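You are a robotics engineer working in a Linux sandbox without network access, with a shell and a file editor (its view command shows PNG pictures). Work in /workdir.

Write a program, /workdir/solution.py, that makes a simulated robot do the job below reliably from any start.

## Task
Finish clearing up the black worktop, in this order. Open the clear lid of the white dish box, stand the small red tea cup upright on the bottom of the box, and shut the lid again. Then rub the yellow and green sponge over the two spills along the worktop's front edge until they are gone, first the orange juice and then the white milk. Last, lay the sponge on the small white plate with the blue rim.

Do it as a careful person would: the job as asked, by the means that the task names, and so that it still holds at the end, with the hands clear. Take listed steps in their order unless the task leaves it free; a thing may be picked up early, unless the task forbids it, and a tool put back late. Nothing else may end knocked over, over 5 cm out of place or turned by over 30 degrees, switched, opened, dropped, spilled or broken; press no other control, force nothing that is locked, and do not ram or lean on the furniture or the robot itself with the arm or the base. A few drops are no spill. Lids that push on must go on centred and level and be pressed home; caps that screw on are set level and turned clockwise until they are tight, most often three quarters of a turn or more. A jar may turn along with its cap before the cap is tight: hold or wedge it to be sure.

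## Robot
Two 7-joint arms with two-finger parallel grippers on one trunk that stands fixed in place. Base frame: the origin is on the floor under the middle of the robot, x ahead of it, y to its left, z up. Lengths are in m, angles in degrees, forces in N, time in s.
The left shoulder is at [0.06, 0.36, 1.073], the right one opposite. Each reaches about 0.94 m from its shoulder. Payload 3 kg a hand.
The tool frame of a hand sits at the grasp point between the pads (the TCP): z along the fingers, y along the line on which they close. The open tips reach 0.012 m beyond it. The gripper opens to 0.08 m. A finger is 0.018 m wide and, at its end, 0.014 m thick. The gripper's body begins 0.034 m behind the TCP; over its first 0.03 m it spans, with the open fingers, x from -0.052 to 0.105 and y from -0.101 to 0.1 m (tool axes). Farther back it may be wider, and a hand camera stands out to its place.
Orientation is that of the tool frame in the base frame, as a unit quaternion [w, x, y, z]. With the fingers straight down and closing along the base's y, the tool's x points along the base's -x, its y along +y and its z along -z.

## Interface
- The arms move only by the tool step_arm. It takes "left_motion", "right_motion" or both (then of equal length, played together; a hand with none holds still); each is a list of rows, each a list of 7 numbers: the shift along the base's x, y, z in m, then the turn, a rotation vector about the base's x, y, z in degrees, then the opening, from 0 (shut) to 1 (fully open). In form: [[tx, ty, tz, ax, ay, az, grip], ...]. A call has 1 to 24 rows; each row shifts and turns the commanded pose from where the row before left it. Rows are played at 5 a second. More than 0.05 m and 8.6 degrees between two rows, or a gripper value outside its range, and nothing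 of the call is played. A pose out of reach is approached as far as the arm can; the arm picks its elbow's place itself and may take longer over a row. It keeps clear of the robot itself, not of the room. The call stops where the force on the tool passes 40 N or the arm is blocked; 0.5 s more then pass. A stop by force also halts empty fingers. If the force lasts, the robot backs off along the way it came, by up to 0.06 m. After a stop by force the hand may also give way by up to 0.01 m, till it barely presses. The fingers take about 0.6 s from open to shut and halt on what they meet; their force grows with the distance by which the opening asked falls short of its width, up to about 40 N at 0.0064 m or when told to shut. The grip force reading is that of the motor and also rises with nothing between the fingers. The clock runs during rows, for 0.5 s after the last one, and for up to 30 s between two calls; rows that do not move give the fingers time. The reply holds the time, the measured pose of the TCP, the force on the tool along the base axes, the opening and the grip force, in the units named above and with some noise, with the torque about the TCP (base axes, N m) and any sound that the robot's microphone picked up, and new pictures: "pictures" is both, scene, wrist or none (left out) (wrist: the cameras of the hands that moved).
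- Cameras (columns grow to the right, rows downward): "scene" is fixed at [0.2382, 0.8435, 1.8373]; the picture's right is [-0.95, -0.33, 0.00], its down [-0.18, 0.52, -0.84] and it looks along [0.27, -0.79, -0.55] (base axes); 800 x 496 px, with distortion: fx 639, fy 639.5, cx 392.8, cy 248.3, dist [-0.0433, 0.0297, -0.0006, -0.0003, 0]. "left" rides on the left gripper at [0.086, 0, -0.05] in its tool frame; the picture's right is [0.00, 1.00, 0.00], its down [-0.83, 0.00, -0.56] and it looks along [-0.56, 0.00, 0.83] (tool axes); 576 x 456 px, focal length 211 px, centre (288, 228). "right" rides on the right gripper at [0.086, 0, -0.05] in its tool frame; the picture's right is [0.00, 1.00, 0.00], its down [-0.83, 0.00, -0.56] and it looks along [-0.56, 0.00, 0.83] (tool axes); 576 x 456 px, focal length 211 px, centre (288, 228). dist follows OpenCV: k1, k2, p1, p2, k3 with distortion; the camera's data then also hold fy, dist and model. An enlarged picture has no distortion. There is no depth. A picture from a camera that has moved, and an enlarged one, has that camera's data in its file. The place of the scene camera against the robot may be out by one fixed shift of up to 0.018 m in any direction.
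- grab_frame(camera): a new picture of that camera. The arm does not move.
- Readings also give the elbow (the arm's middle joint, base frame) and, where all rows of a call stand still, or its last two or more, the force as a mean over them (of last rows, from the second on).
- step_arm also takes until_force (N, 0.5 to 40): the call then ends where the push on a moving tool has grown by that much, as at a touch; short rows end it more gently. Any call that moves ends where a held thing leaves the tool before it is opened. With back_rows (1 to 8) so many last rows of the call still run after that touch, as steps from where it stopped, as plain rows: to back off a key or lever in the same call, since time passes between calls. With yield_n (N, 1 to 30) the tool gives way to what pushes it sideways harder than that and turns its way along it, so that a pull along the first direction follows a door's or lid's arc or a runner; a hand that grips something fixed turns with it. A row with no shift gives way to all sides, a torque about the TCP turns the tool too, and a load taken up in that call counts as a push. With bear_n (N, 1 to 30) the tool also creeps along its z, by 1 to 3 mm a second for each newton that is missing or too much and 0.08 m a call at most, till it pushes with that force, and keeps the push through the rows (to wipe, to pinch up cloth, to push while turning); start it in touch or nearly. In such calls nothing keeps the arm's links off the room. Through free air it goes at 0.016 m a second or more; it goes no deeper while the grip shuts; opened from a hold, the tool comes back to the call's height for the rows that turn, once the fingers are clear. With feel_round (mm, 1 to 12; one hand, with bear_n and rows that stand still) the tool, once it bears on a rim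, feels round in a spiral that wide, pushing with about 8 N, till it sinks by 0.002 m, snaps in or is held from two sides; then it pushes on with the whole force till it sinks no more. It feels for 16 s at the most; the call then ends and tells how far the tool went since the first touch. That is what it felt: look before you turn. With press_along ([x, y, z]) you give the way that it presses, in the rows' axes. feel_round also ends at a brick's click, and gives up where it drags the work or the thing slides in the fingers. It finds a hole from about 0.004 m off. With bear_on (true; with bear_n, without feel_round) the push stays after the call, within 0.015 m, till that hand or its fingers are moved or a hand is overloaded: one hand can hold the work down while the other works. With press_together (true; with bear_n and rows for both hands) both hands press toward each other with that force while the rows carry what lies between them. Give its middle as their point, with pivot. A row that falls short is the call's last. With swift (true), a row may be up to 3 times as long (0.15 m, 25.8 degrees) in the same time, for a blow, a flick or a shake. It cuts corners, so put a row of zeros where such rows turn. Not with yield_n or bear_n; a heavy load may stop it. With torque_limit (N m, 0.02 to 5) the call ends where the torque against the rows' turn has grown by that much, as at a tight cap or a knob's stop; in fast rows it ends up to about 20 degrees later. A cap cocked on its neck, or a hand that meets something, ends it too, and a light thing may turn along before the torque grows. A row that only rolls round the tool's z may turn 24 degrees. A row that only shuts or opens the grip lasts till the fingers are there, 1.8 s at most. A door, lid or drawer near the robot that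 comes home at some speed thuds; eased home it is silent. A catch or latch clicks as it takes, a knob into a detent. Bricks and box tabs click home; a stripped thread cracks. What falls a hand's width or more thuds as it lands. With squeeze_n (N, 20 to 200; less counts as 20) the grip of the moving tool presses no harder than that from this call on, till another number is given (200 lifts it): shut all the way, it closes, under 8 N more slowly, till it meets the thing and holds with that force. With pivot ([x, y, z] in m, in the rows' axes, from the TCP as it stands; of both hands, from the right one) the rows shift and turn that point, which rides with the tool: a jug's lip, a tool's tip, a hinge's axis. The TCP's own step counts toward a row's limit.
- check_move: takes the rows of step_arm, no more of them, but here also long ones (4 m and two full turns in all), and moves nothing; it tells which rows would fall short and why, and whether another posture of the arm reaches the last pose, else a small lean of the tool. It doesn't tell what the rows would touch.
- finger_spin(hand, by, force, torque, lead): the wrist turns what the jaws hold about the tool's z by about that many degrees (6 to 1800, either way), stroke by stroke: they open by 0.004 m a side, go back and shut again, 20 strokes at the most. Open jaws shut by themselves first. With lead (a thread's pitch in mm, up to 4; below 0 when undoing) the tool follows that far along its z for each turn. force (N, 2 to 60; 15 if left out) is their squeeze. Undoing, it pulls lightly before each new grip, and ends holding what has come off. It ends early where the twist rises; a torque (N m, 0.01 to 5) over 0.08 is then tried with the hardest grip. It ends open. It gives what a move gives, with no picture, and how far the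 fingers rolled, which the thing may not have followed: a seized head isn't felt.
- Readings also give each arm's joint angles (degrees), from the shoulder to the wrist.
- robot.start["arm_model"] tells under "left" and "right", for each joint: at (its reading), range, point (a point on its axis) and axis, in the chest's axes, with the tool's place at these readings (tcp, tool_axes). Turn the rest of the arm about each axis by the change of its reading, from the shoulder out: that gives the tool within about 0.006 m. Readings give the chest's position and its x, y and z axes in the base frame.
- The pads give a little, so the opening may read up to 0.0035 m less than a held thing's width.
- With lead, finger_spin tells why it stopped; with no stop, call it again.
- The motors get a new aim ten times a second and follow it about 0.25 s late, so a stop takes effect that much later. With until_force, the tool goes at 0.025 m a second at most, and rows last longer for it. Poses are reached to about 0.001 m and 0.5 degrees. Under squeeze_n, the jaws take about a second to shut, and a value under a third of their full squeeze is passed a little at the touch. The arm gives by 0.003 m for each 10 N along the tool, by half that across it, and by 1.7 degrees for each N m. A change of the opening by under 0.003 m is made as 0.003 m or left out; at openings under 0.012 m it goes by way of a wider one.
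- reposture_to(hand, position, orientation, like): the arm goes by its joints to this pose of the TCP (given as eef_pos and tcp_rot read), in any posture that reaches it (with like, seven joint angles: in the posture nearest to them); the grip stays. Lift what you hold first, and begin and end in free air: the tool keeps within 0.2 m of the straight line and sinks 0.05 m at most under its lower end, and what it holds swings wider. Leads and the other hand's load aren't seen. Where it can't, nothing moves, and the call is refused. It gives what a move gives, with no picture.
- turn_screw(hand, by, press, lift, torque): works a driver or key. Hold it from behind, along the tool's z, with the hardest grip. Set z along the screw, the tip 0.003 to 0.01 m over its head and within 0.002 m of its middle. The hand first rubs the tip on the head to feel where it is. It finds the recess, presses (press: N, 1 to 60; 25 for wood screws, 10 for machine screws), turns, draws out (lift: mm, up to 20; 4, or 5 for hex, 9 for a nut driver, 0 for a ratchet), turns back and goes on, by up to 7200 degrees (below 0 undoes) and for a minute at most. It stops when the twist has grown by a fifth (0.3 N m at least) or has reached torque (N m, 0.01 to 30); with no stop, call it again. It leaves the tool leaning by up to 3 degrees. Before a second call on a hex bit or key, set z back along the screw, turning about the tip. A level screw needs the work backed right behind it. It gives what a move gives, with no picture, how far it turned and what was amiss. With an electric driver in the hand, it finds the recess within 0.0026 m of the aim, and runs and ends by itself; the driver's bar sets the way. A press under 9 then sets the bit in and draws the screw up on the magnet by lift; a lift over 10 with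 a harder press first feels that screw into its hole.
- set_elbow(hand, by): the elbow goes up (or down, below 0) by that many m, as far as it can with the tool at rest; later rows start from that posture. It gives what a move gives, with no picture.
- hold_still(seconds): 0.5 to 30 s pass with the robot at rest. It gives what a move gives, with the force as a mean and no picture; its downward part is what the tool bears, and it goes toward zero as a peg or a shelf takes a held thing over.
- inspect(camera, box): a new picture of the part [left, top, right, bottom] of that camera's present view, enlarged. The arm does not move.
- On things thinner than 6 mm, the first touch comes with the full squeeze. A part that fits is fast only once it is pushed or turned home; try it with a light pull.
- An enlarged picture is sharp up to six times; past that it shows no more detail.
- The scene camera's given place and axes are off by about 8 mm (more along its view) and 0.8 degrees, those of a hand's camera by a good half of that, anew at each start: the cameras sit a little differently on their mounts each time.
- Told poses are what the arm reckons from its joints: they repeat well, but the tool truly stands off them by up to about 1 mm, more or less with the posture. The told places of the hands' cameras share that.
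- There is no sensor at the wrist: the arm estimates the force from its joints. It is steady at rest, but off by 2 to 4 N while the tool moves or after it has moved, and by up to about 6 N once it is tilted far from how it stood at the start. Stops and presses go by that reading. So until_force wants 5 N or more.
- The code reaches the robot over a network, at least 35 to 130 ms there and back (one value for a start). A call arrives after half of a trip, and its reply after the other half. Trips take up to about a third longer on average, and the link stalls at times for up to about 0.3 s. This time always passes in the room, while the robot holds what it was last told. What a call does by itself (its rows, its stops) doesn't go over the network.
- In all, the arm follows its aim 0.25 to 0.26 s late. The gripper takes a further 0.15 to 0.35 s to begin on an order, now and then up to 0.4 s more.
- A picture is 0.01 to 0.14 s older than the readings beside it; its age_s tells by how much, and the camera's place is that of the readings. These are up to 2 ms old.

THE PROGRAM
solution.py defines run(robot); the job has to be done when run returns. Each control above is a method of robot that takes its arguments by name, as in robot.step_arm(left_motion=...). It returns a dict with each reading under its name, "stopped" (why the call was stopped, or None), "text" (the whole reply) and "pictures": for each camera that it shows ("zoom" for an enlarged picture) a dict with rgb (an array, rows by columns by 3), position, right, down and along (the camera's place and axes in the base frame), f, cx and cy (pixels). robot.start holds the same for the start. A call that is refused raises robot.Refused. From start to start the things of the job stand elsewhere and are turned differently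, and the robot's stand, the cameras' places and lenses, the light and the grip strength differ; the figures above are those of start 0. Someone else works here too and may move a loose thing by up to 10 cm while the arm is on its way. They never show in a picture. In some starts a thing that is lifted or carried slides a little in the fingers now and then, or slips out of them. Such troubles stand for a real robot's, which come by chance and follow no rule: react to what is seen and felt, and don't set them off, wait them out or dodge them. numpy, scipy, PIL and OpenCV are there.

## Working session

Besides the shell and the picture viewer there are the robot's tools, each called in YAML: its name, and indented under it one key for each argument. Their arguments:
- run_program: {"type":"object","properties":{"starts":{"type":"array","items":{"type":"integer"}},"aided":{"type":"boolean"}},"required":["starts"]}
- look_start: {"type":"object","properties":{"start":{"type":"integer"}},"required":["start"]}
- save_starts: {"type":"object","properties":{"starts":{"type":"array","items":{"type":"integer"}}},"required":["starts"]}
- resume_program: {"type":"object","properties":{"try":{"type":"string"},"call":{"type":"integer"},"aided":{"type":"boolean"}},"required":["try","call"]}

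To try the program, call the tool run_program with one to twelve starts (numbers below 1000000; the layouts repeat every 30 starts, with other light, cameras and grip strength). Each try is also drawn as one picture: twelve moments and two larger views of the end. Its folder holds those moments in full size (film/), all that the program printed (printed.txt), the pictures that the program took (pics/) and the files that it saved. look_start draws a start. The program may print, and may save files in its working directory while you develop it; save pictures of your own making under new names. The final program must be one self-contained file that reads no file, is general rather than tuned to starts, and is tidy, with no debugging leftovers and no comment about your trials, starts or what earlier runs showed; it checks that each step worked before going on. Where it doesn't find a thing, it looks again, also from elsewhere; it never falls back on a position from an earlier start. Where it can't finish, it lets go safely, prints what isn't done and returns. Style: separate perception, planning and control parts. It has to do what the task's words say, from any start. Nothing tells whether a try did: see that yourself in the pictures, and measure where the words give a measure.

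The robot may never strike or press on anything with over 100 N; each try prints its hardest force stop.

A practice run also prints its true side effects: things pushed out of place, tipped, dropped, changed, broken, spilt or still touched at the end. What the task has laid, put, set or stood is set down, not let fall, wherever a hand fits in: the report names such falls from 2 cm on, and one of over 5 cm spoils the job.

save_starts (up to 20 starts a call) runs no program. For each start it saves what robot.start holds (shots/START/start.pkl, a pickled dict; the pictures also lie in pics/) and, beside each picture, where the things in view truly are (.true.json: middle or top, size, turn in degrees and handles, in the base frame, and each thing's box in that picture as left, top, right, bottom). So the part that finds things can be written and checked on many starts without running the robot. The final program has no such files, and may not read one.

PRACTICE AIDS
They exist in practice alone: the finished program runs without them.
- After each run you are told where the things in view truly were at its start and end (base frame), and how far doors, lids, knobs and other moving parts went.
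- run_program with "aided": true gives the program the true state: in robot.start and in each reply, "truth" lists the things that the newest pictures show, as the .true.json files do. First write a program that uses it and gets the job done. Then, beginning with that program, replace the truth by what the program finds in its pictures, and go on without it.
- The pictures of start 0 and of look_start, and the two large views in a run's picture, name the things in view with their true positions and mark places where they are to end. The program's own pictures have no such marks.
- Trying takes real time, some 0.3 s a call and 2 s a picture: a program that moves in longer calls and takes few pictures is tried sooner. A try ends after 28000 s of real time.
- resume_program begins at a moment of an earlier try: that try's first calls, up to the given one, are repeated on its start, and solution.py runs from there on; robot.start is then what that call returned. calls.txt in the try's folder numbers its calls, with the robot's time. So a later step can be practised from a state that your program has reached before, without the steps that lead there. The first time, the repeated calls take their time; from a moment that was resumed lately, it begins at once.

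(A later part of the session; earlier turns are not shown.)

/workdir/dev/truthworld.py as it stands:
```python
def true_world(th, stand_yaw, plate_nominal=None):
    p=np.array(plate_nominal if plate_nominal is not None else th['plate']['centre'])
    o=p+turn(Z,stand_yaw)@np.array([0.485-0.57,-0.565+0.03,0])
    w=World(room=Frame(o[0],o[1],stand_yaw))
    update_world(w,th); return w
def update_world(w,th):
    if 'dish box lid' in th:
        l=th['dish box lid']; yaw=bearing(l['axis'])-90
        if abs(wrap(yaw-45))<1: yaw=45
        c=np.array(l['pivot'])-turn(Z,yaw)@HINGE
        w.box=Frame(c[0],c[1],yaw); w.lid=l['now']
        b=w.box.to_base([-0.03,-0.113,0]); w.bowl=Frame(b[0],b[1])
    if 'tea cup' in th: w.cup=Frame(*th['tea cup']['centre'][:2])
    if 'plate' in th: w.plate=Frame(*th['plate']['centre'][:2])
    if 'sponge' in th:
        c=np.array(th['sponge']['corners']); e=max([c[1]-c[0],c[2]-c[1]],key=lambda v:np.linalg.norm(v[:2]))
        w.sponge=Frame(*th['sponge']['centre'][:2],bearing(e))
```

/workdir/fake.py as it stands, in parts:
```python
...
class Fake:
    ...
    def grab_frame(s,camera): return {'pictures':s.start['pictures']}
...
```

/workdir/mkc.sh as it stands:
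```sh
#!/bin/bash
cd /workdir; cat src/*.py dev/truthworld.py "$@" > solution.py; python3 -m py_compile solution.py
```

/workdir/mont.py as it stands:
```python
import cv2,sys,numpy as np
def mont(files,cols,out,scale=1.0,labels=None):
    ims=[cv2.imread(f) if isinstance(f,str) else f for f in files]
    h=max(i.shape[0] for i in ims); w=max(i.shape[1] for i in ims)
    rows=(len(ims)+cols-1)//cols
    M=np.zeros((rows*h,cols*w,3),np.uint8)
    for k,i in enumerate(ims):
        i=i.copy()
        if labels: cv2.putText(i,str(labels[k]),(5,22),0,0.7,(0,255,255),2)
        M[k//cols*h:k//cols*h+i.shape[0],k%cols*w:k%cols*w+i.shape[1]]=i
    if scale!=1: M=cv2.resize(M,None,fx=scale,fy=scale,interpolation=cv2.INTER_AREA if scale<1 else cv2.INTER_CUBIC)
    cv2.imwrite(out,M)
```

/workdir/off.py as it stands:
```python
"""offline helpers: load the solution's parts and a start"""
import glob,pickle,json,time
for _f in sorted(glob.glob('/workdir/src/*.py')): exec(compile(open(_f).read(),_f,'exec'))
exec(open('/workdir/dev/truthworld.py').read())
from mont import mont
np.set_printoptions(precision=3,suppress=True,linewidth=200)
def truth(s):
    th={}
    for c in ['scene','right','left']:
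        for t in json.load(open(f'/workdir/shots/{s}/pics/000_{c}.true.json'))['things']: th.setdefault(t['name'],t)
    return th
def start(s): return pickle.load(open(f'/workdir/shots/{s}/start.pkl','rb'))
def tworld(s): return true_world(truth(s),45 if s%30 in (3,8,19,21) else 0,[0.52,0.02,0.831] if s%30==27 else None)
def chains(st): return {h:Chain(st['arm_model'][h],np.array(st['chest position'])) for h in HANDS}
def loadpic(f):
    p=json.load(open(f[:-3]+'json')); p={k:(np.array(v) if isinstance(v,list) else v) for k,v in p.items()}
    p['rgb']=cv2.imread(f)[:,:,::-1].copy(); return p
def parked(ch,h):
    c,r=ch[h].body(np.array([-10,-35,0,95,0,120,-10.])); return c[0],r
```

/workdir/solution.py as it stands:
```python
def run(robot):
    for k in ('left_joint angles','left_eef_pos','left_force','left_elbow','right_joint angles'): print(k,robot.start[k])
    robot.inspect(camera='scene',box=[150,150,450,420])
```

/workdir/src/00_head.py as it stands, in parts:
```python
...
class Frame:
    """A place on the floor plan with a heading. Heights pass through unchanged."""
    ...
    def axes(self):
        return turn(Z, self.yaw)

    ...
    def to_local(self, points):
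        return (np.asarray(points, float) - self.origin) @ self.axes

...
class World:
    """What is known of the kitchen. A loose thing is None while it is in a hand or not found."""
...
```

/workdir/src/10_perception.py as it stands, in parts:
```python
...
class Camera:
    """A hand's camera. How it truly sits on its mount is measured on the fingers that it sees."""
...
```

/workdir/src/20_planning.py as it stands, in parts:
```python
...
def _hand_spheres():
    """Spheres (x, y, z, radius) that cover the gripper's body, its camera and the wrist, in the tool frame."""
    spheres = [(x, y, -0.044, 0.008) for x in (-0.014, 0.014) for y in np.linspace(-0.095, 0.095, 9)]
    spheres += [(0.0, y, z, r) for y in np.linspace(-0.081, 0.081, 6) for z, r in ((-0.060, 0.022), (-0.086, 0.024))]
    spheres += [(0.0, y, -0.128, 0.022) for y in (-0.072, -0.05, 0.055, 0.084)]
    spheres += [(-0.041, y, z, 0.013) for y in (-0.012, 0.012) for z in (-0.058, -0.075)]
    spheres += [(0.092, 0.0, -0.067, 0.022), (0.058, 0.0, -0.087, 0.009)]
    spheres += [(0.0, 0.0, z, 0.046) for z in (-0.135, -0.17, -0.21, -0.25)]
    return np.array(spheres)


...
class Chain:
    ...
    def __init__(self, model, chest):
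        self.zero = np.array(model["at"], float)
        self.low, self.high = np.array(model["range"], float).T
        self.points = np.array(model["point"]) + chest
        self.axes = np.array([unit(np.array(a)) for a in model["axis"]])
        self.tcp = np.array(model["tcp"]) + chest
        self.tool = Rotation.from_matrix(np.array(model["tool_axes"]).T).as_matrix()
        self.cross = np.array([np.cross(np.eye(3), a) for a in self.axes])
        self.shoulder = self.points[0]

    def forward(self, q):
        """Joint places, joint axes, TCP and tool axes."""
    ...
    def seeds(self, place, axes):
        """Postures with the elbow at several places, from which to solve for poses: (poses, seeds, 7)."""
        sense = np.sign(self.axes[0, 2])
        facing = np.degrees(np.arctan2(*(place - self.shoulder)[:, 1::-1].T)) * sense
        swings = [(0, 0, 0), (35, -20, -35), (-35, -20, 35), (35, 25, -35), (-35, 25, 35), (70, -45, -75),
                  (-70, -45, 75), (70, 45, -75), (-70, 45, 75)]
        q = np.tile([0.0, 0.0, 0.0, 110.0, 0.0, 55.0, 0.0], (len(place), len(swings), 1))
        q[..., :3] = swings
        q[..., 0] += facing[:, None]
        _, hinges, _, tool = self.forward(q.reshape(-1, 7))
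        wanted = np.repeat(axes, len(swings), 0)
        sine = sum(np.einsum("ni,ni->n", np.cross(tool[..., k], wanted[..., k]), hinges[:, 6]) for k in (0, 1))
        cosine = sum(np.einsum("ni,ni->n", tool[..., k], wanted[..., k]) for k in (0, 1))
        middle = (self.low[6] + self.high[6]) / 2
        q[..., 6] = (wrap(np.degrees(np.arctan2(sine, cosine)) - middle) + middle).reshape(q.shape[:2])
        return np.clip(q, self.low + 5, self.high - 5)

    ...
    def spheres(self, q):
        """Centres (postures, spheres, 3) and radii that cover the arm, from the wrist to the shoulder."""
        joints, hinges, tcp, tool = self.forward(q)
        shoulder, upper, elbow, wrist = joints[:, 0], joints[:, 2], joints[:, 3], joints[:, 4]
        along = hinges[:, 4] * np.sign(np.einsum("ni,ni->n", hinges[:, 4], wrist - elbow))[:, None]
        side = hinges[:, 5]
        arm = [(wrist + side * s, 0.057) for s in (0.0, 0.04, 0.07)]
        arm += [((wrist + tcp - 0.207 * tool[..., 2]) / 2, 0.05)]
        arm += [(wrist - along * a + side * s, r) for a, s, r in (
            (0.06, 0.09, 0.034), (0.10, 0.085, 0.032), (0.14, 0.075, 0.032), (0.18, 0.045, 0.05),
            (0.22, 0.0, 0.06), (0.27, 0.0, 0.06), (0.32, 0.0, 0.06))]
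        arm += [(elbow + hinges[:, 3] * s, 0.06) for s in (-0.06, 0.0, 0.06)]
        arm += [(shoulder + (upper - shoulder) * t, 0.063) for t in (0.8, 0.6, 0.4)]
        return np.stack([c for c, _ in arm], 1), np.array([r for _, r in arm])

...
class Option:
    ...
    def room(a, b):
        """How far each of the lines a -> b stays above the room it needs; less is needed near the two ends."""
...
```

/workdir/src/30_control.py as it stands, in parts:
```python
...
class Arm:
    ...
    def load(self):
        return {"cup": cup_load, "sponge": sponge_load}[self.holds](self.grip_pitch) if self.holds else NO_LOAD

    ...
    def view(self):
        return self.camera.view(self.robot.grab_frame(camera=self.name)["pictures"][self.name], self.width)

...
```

View /workdir/v/a.png

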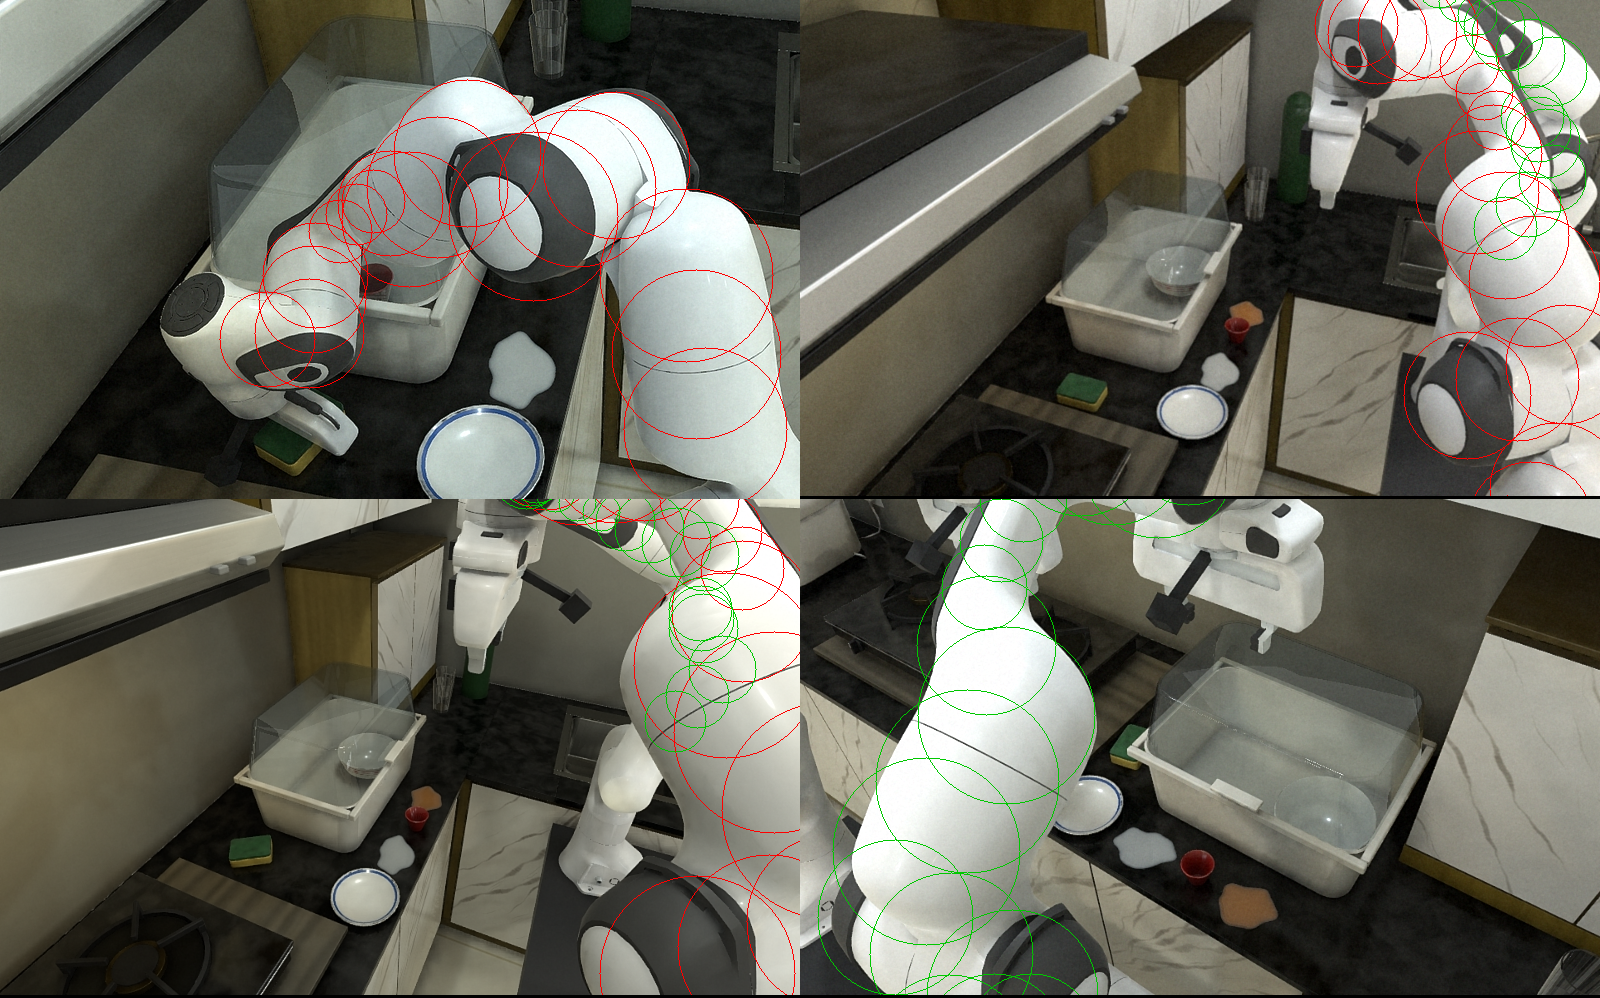

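```bash
cd /workdir && python3 - <<'E'
import re
p='src/20_planning.py'; s=open(p).read()
s=s.replace("for y in (-0.072, -0.05, 0.055, 0.084)]","for y in (-0.084, -0.055, 0.055, 0.084)]")
s=s.replace("        self.shoulder = self.points[0]\n","        self.shoulder = self.points[0]\n        self.sense = np.sign(self.axes[0, 2])  # the left arm is the mirror image of the right one\n")
s=s.replace("        sense = np.sign(self.axes[0, 2])\n        facing = np.degrees(np.arctan2(*(place - self.shoulder)[:, 1::-1].T)) * sense","        facing = np.degrees(np.arctan2(*(place - self.shoulder)[:, 1::-1].T)) * self.sense")
s=s.replace("side = hinges[:, 5]\n","side = hinges[:, 5] * self.sense\n")
open(p,'w').write(s)
E
sed -n 30,42p runs/018_start13/printed.txt | cut -c1-200; sed -n '85,100p' runs/018_start13/calls.txt | tr '\n' ';'
cat > dev/e6.py <<'E'
np.set_printoptions(precision=3,suppress=True,linewidth=200)
def run(robot):
    s=robot.start
    for k in ('right_joint angles','right_eef_pos','right_tcp_rot','right_elbow'): print(k,s[k])
    for row in ([-0.01,0,0,0,0,0,.45],[0,-0.01,0,0,0,0,.45],[0,0.01,0,0,0,0,.45],[0.01,0,0,0,0,0,.45],[0,0,0.01,0,0,0,.45],[0,0,0,0,3,0,.45],[0,0,0,0,-3,0,.45],[0,0,0,0,0,5,.45],[0,0,0,0,0,-5,.45]):
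        r=robot.check_move(right_motion=[row]*10); print(row,r['text'][:260])
    robot.grab_frame(camera='scene')
E
./mkc.sh dev/e6.py
```

```text
124.7 over sponge to slide lid -0.0 aim error [-0.9555 -0.5504 -0.3146] cpu 8
press [-1.4  0.4  5.1]
132.1 slid lid -0.0 aim error [-1.3966  0.184   0.0049] cpu 8
139.7 over sponge lid -0.0 aim error [-1.1884  0.2398  0.0953] cpu 8
sponge grip 0.0377 7.6
146.5 sponge held lid -0.0 aim error [-1.4658  0.367   0.1864] cpu 8
wipe (-30, np.float64(0.0)) 4.144949859992736 0.007078603446483613
touch -0.0016999999999999238
   STOP step_arm stopped in row 2 (right hand): the arm was blocked (arm near the robot's body); the commanded pose is now the measured one
stopped in row 2 (right hand): the arm was blocked (arm near the robot's body); the commanded pose is now the measured one [-1.   0.1  0.3]
160.2 wiped orange juice lid -0.0 aim error [-0.7445 -0.5329 -0.1164] cpu 9
176.0 dried orange juice lid -0.0 aim error [-0.843  -0.3215 -0.1344] cpu 9
wipe (0, np.float64(0.0)) 4.424984549261004 0.0014696461086909866
85 135.5 s reposture_to;86 137.0 s reposture_to;87 138.8 s reposture_to;88 139.7 s step_arm;89 139.8 s grab_frame;90 141.5 s step_arm;91 144.9 s step_arm;92 146.5 s step_arm;93 146.7 s grab_frame;94 151.5 s step_arm;95 152.7 s step_arm;96 154.6 s step_arm;97 155.6 s step_arm;98 157.0 s step_arm;99 160.2 s step_arm;100 160.3 s grab_frame;
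```

resume_program:
  try: "018_start13"
  call: 97

```text
start 13: the program ran to its end; ended at 157 s after 10 calls; force stops 0; side effects: sponge is still touched; picture: runs/020_start13/film.png
truly, at the start (base frame, m): dish box lid middle [0.637, -0.285, 1.081], turned to -0.0 degrees (shut 0.0, open 80.0); tea cup middle [0.414, -0.251, 0.842], turned 98.0 degrees; dish box top [0.64, -0.285, 0.825], turned -90.0 degrees; sponge middle [0.599, 0.04, 0.836]; plate middle [0.42, 0.02, 0.831], turned -90.0 degrees
truly, at the end (base frame, m): dish box lid middle [0.637, -0.285, 1.081], turned to -0.0 degrees (shut 0.0, open 80.0); tea cup middle [0.659, -0.245, 0.847], turned 53.0 degrees; dish box top [0.64, -0.285, 0.825], turned -90.0 degrees; sponge middle [0.384, -0.296, 0.836]; plate middle [0.42, 0.02, 0.831], turned -90.0 degrees; noodle bowl middle [0.61, -0.398, 0.864], turned -90.0 degrees; dish box middle [0.64, -0.285, 0.904], turned -90.0 degrees; bowl cupboard door middle [0.364, -0.269, 0.418], turned to 0.0 degrees (shut 0.0, open 92.0)
truly, parts that move: dish box lid turns from 0 (shut) to 80 (open) degrees: -0 at the start, -0 to 76.4 on the way, -0 at the end; dish cupboard door turns from 0 (shut) to 88 (open) degrees: 0 at the start, 0 to 0 on the way, 0 at the end; bowl cupboard door turns from 0 (shut) to 92 (open) degrees: 0 at the start, 0 to 0 on the way, 0 at the end; gas hob right knob turns from 0 (shut) to 160 (open) degrees: 0 at the start, 0 to 0 on the way, 0 at the end
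right_joint angles [59.2, -4.6, -58.2, 166.7, -72.3, 11.9, 101.4]
right_eef_pos [0.3839, -0.2965, 0.8394]
right_tcp_rot [0.117, 0.256, 0.959, -0.034]
right_elbow [0.1292, -0.381, 1.3913]
[-0.01, 0, 0, 0, 0, 0, 0.45] right hand would fall short: row 5, 6, 7, 8, 9, 10 (row 5: the arm would meet the robot's body; short by 0.009 m and 0.0 degrees; another posture of the arm reaches the last pose)
[0, -0.01, 0, 0, 0, 0, 0.45] every row is in reach
[0, 0.01, 0, 0, 0, 0, 0.45] every row is in reach
[0.01, 0, 0, 0, 0, 0, 0.45] every row is in reach
[0, 0, 0.01, 0, 0, 0, 0.45] every row is in reach
[0, 0, 0, 0, 3, 0, 0.45] every row is in reach
[0, 0, 0, 0, -3, 0, 0.45] right hand would fall short: row 7, 8, 9, 10 (row 7: the arm would meet the robot's body; short by 0.0 m and 3.0 degrees; another posture of the arm reaches the last pose)
[0, 0, 0, 0, 0, 5, 0.45] every row is in reach
[0, 0, 0, 0, 0, -5, 0.45] every row is in reach
```

```bash
cd /workdir && cat >> off.py <<'E'
def runviews(run):
    """views of a collecting run, with tag, truth and true world"""
    d=pickle.load(open(f'/workdir/runs/{run}/views.pkl','rb')); st=d['start']
    cams={h:Camera(st['pictures'][h],0.08) for h in HANDS}; out=[]
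    for e in d['log']:
        v=cams[e['hand']].view(e['pic'],e['width']); v.tag=e['tag']; v.e=e; v.world=World(room=Frame(*e['room'])); update_world(v.world,e['truth']); out.append(v)
    return out
def startviews(n):
    st=start(n); return [Camera(st['pictures'][h],0.08).view(st['pictures'][h],0.08) for h in HANDS]
def bgr(v): return v.rgb.clip(0,255).astype(np.uint8)[:,:,::-1].copy()
E
python3 -c "
from off import *
V=runviews('018_start12'); print([(i,v.tag) for i,v in enumerate(V)])
mont([bgr(v) for v in V[:16]],4,'v/a.png',0.8,[v.tag for v in V])
mont([bgr(v) for v in V[16:]],4,'v/b.png',0.8,[v.tag for v in V[16:]])
"
```

```text
[(0, 'survey'), (1, 'tab'), (2, 'tab after'), (3, 'survey'), (4, 'in box'), (5, 'over cup'), (6, 'at cup'), (7, 'cup gripped'), (8, 'cup held'), (9, 'cup over box'), (10, 'cup down'), (11, 'cup placed'), (12, 'survey'), (13, 'tab'), (14, 'tab after'), (15, 'survey'), (16, 'sponge'), (17, 'over sponge to slide'), (18, 'slid'), (19, 'over sponge'), (20, 'sponge held'), (21, 'wiped orange juice'), (22, 'dried orange juice'), (23, 'wiped white milk'), (24, 'dried white milk'), (25, 'plate'), (26, 'over plate'), (27, 'laid'), (28, 'survey')]
```

View /workdir/v/a.png

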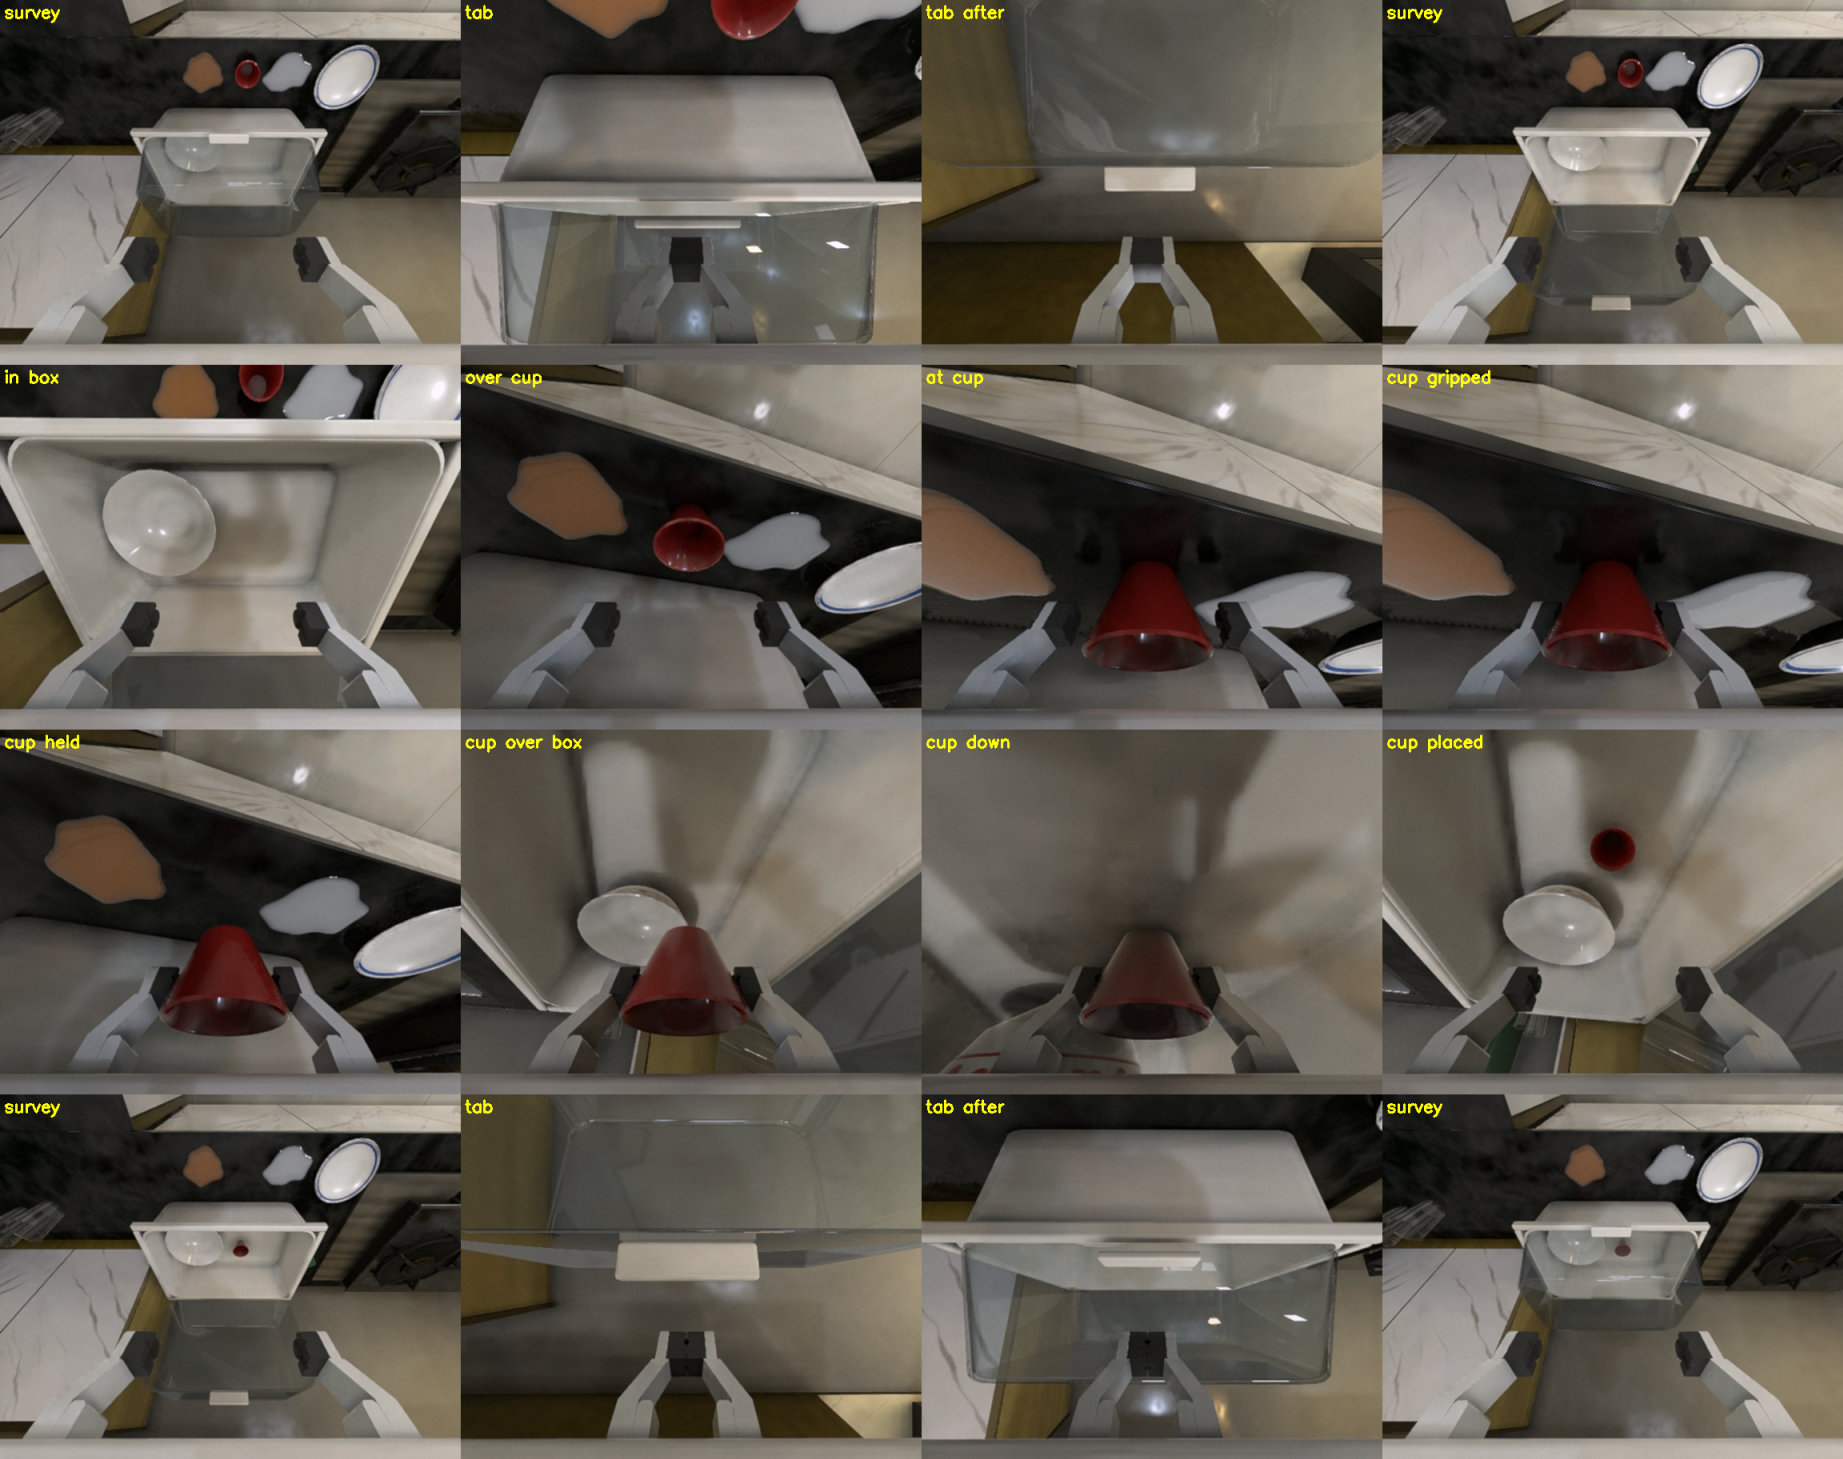

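View /workdir/v/b.png

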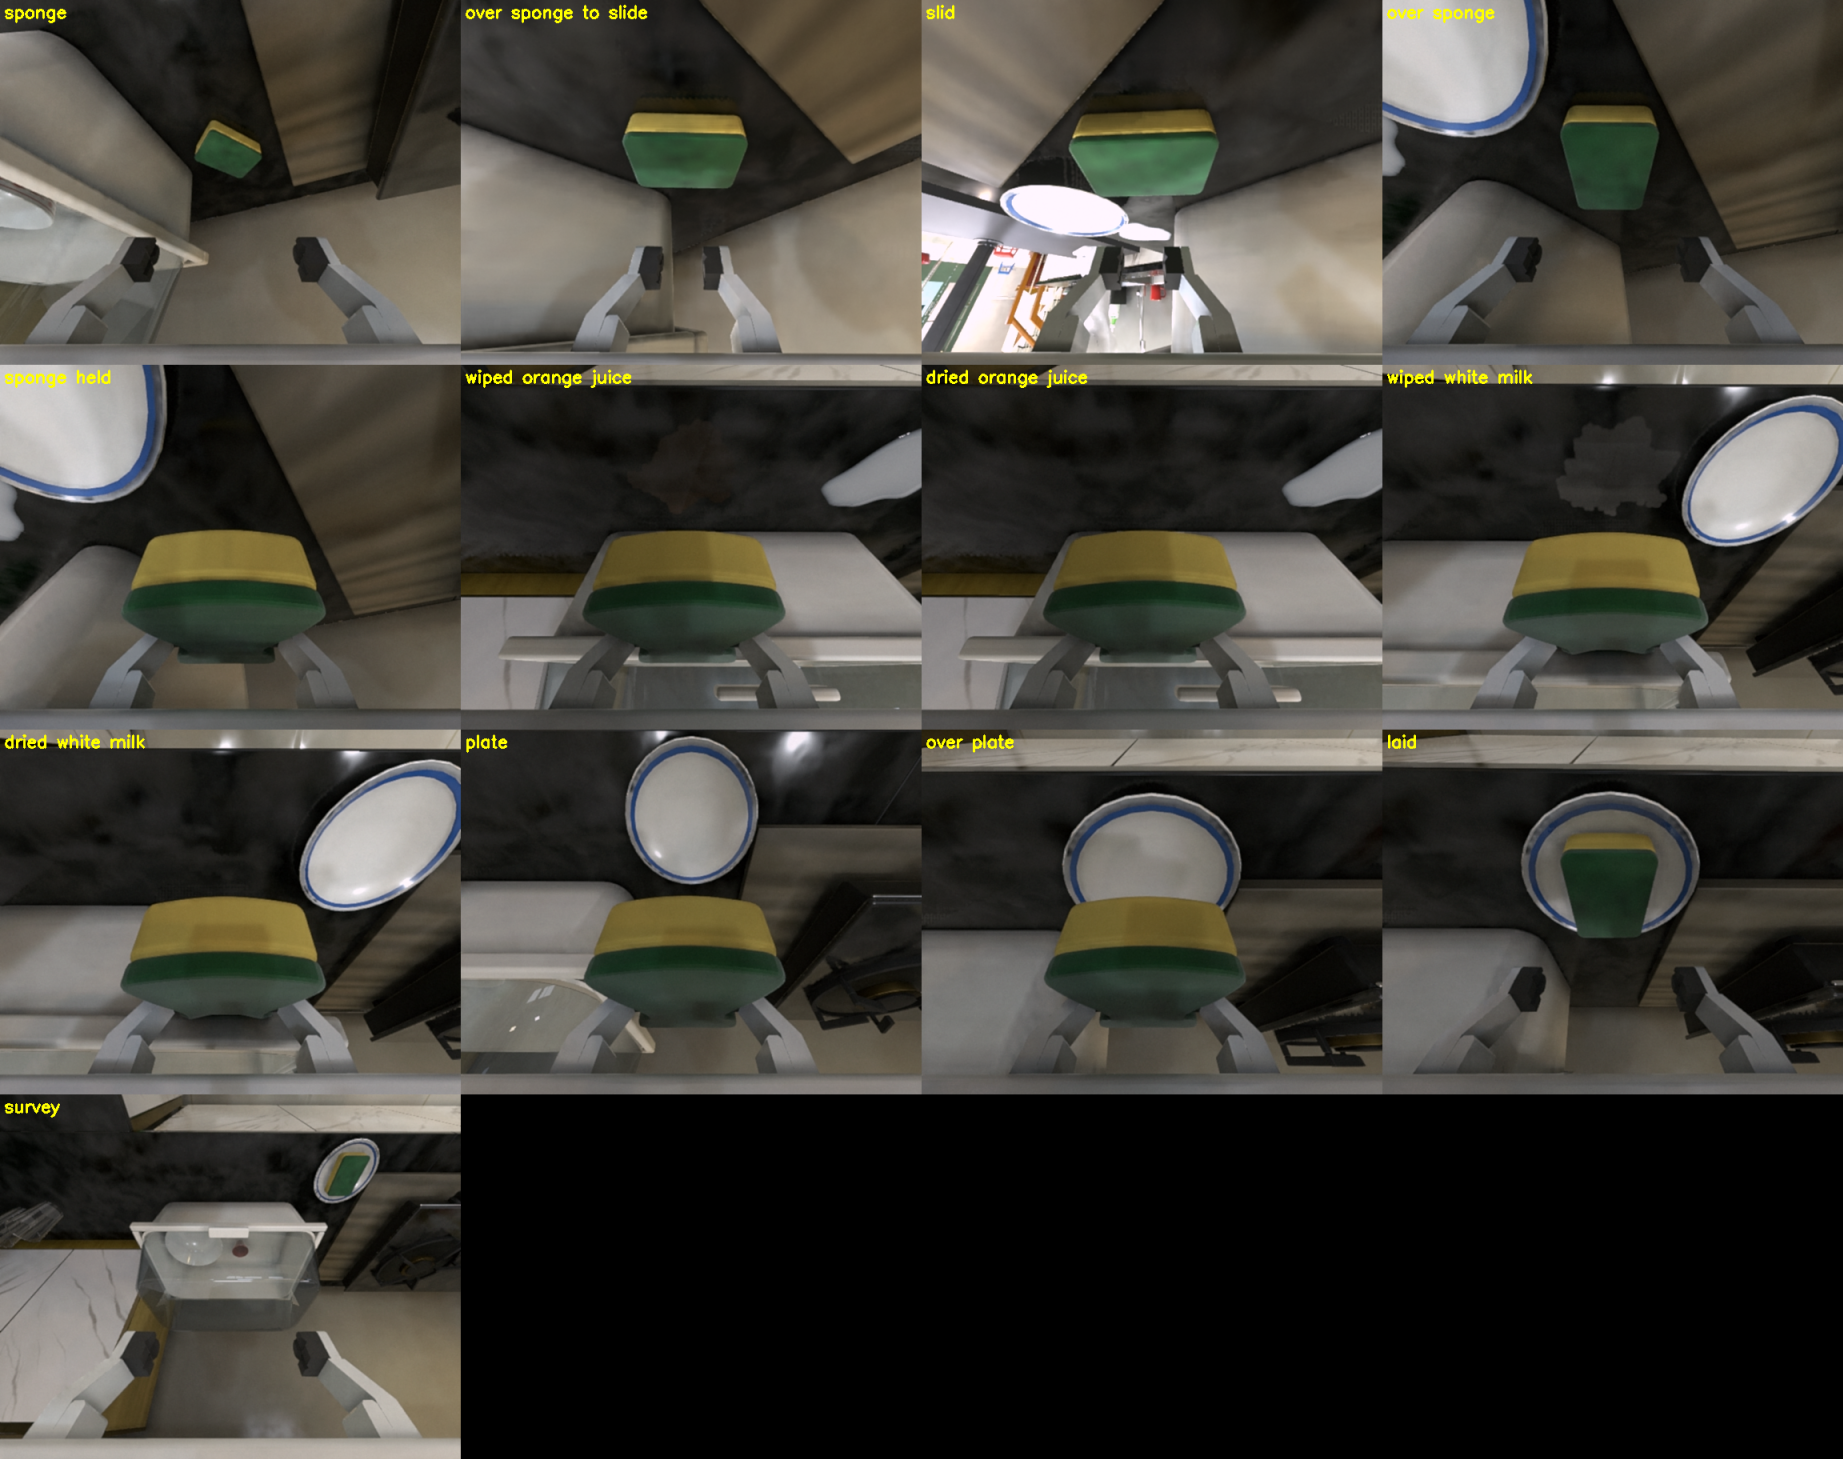

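```bash
cd /workdir && python3 -c "
from off import *
ims=[];lab=[]
for n in (0,3,9,13,19,22,25,27):
    for v in startviews(n): ims.append(bgr(v)); lab.append(n)
mont(ims,4,'v/a.png',0.75,lab)
for n in range(30):
    st=start(n); w=tworld(n)
    print(n,[ (w.room.to_local(st[h+'_eef_pos'])).round(2) for h in HANDS], np.round([w.room.x,w.room.y,w.room.yaw],3), w.room.to_local(w.cup.origin)[:2], w.room.to_local(w.sponge.origin)[:2])
"
```

```text
0 [array([-0.15,  0.58,  1.44]), array([-0.12,  0.25,  1.47])] [ 0.485 -0.565  0.   ] [0.072 0.26 ] [0.331 0.566]
1 [array([-0.05,  0.56,  1.4 ]), array([-0.08,  0.24,  1.5 ])] [ 0.385 -0.515  0.   ] [0.033 0.271] [0.302 0.524]
2 [array([-0.05,  0.57,  1.4 ]), array([-0.03,  0.24,  1.46])] [ 0.385 -0.565  0.   ] [0.077 0.259] [0.276 0.514]
3 [array([-0.16,  0.58,  1.52]), array([-0.25,  0.28,  1.4 ])] [ 0.707 -0.021 45.   ] [0.051 0.258] [0.311 0.538]
4 [array([-0.05,  0.56,  1.45]), array([0.04, 0.05, 1.43])] [ 0.385 -0.515  0.   ] [0.064 0.275] [0.363 0.542]
5 [array([-0.1 ,  0.54,  1.4 ]), array([-0.04,  0.09,  1.45])] [ 0.435 -0.565  0.   ] [0.091 0.269] [0.277 0.548]
6 [array([-0.05,  0.57,  1.45]), array([-0.1 ,  0.22,  1.49])] [ 0.385 -0.515  0.   ] [0.064 0.275] [0.207 0.558]
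7 [array([-0.05,  0.54,  1.4 ]), array([-0.12,  0.25,  1.5 ])] [ 0.385 -0.565  0.   ] [0.064 0.275] [0.263 0.564]
8 [array([-0.  ,  0.58,  1.46]), array([-0.23,  0.3 ,  1.44])] [ 0.707 -0.021 45.   ] [0.083 0.291] [0.244 0.561]
9 [array([-0.05,  0.51,  1.41]), array([-0.08,  0.24,  1.52])] [ 0.385 -0.515  0.   ] [0.077 0.268] [0.255 0.56 ]
10 [array([-0.15,  0.59,  1.4 ]), array([-0.2 ,  0.27,  1.52])] [ 0.485 -0.565  0.   ] [0.03  0.285] [0.282 0.532]
11 [array([-0.15,  0.55,  1.43]), array([-0.13,  0.19,  1.43])] [ 0.485 -0.515  0.   ] [0.096 0.266] [0.284 0.556]
12 [array([-0.1 ,  0.54,  1.44]), array([0.03, 0.11, 1.4 ])] [ 0.435 -0.515  0.   ] [0.064 0.275] [0.391 0.53 ]
13 [array([0. , 0.5, 1.4]), array([0.03, 0.19, 1.43])] [ 0.335 -0.515  0.   ] [0.079 0.264] [0.264 0.555]
14 [array([-0.05,  0.55,  1.4 ]), array([-0.01,  0.1 ,  1.44])] [ 0.385 -0.515  0.   ] [0.064 0.275] [0.374 0.555]
15 [array([-0.1 ,  0.54,  1.4 ]), array([-0.07,  0.2 ,  1.43])] [ 0.435 -0.515  0.   ] [0.089 0.267] [0.392 0.528]
16 [array([-0.05,  0.52,  1.43]), array([0.01, 0.08, 1.46])] [ 0.385 -0.515  0.   ] [0.036 0.271] [0.298 0.529]
17 [array([-0.15,  0.55,  1.4 ]), array([-0.2 ,  0.27,  1.51])] [ 0.485 -0.565  0.   ] [0.064 0.275] [0.38  0.539]
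18 [array([-0.05,  0.54,  1.4 ]), array([-0.12,  0.3 ,  1.51])] [ 0.385 -0.515  0.   ] [0.042 0.282] [0.27  0.544]
19 [array([-0.  ,  0.59,  1.47]), array([-0.21,  0.32,  1.4 ])] [ 0.707 -0.021 45.   ] [0.045 0.282] [0.233 0.556]
20 [array([-0.1 ,  0.54,  1.4 ]), array([-0.08,  0.18,  1.45])] [ 0.435 -0.515  0.   ] [0.04  0.038] [0.24  0.568]
21 [array([-0.08,  0.57,  1.51]), array([-0.22,  0.31,  1.41])] [ 0.707 -0.021 45.   ] [0.036 0.044] [0.281 0.536]
22 [array([-0.  ,  0.53,  1.44]), array([0.07, 0.16, 1.4 ])] [ 0.335 -0.515  0.   ] [0.064 0.052] [0.331 0.559]
23 [array([-0.1 ,  0.57,  1.4 ]), array([-0.17,  0.26,  1.49])] [ 0.435 -0.565  0.   ] [0.083 0.287] [0.362 0.533]
24 [array([-0.1 ,  0.51,  1.44]), array([-0.04,  0.18,  1.43])] [ 0.435 -0.515  0.   ] [0.033 0.268] [0.312 0.558]
25 [array([-0.1 ,  0.53,  1.41]), array([-0.  ,  0.23,  1.41])] [ 0.435 -0.515  0.   ] [0.064 0.275] [0.214 0.554]
26 [array([-0.05,  0.56,  1.4 ]), array([-0.09,  0.23,  1.49])] [ 0.385 -0.515  0.   ] [0.064 0.275] [0.39  0.563]
27 [array([-0.1 ,  0.57,  1.45]), array([-0.09,  0.17,  1.48])] [ 0.435 -0.515  0.   ] [0.08  0.274] [0.328 0.557]
28 [array([-0.1,  0.5,  1.4]), array([-0.14,  0.23,  1.5 ])] [ 0.435 -0.515  0.   ] [0.044 0.056] [0.356 0.551]
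29 [array([-0.1 ,  0.51,  1.43]), array([-0.16,  0.32,  1.49])] [ 0.435 -0.515  0.   ] [0.064 0.275] [0.301 0.545]
```

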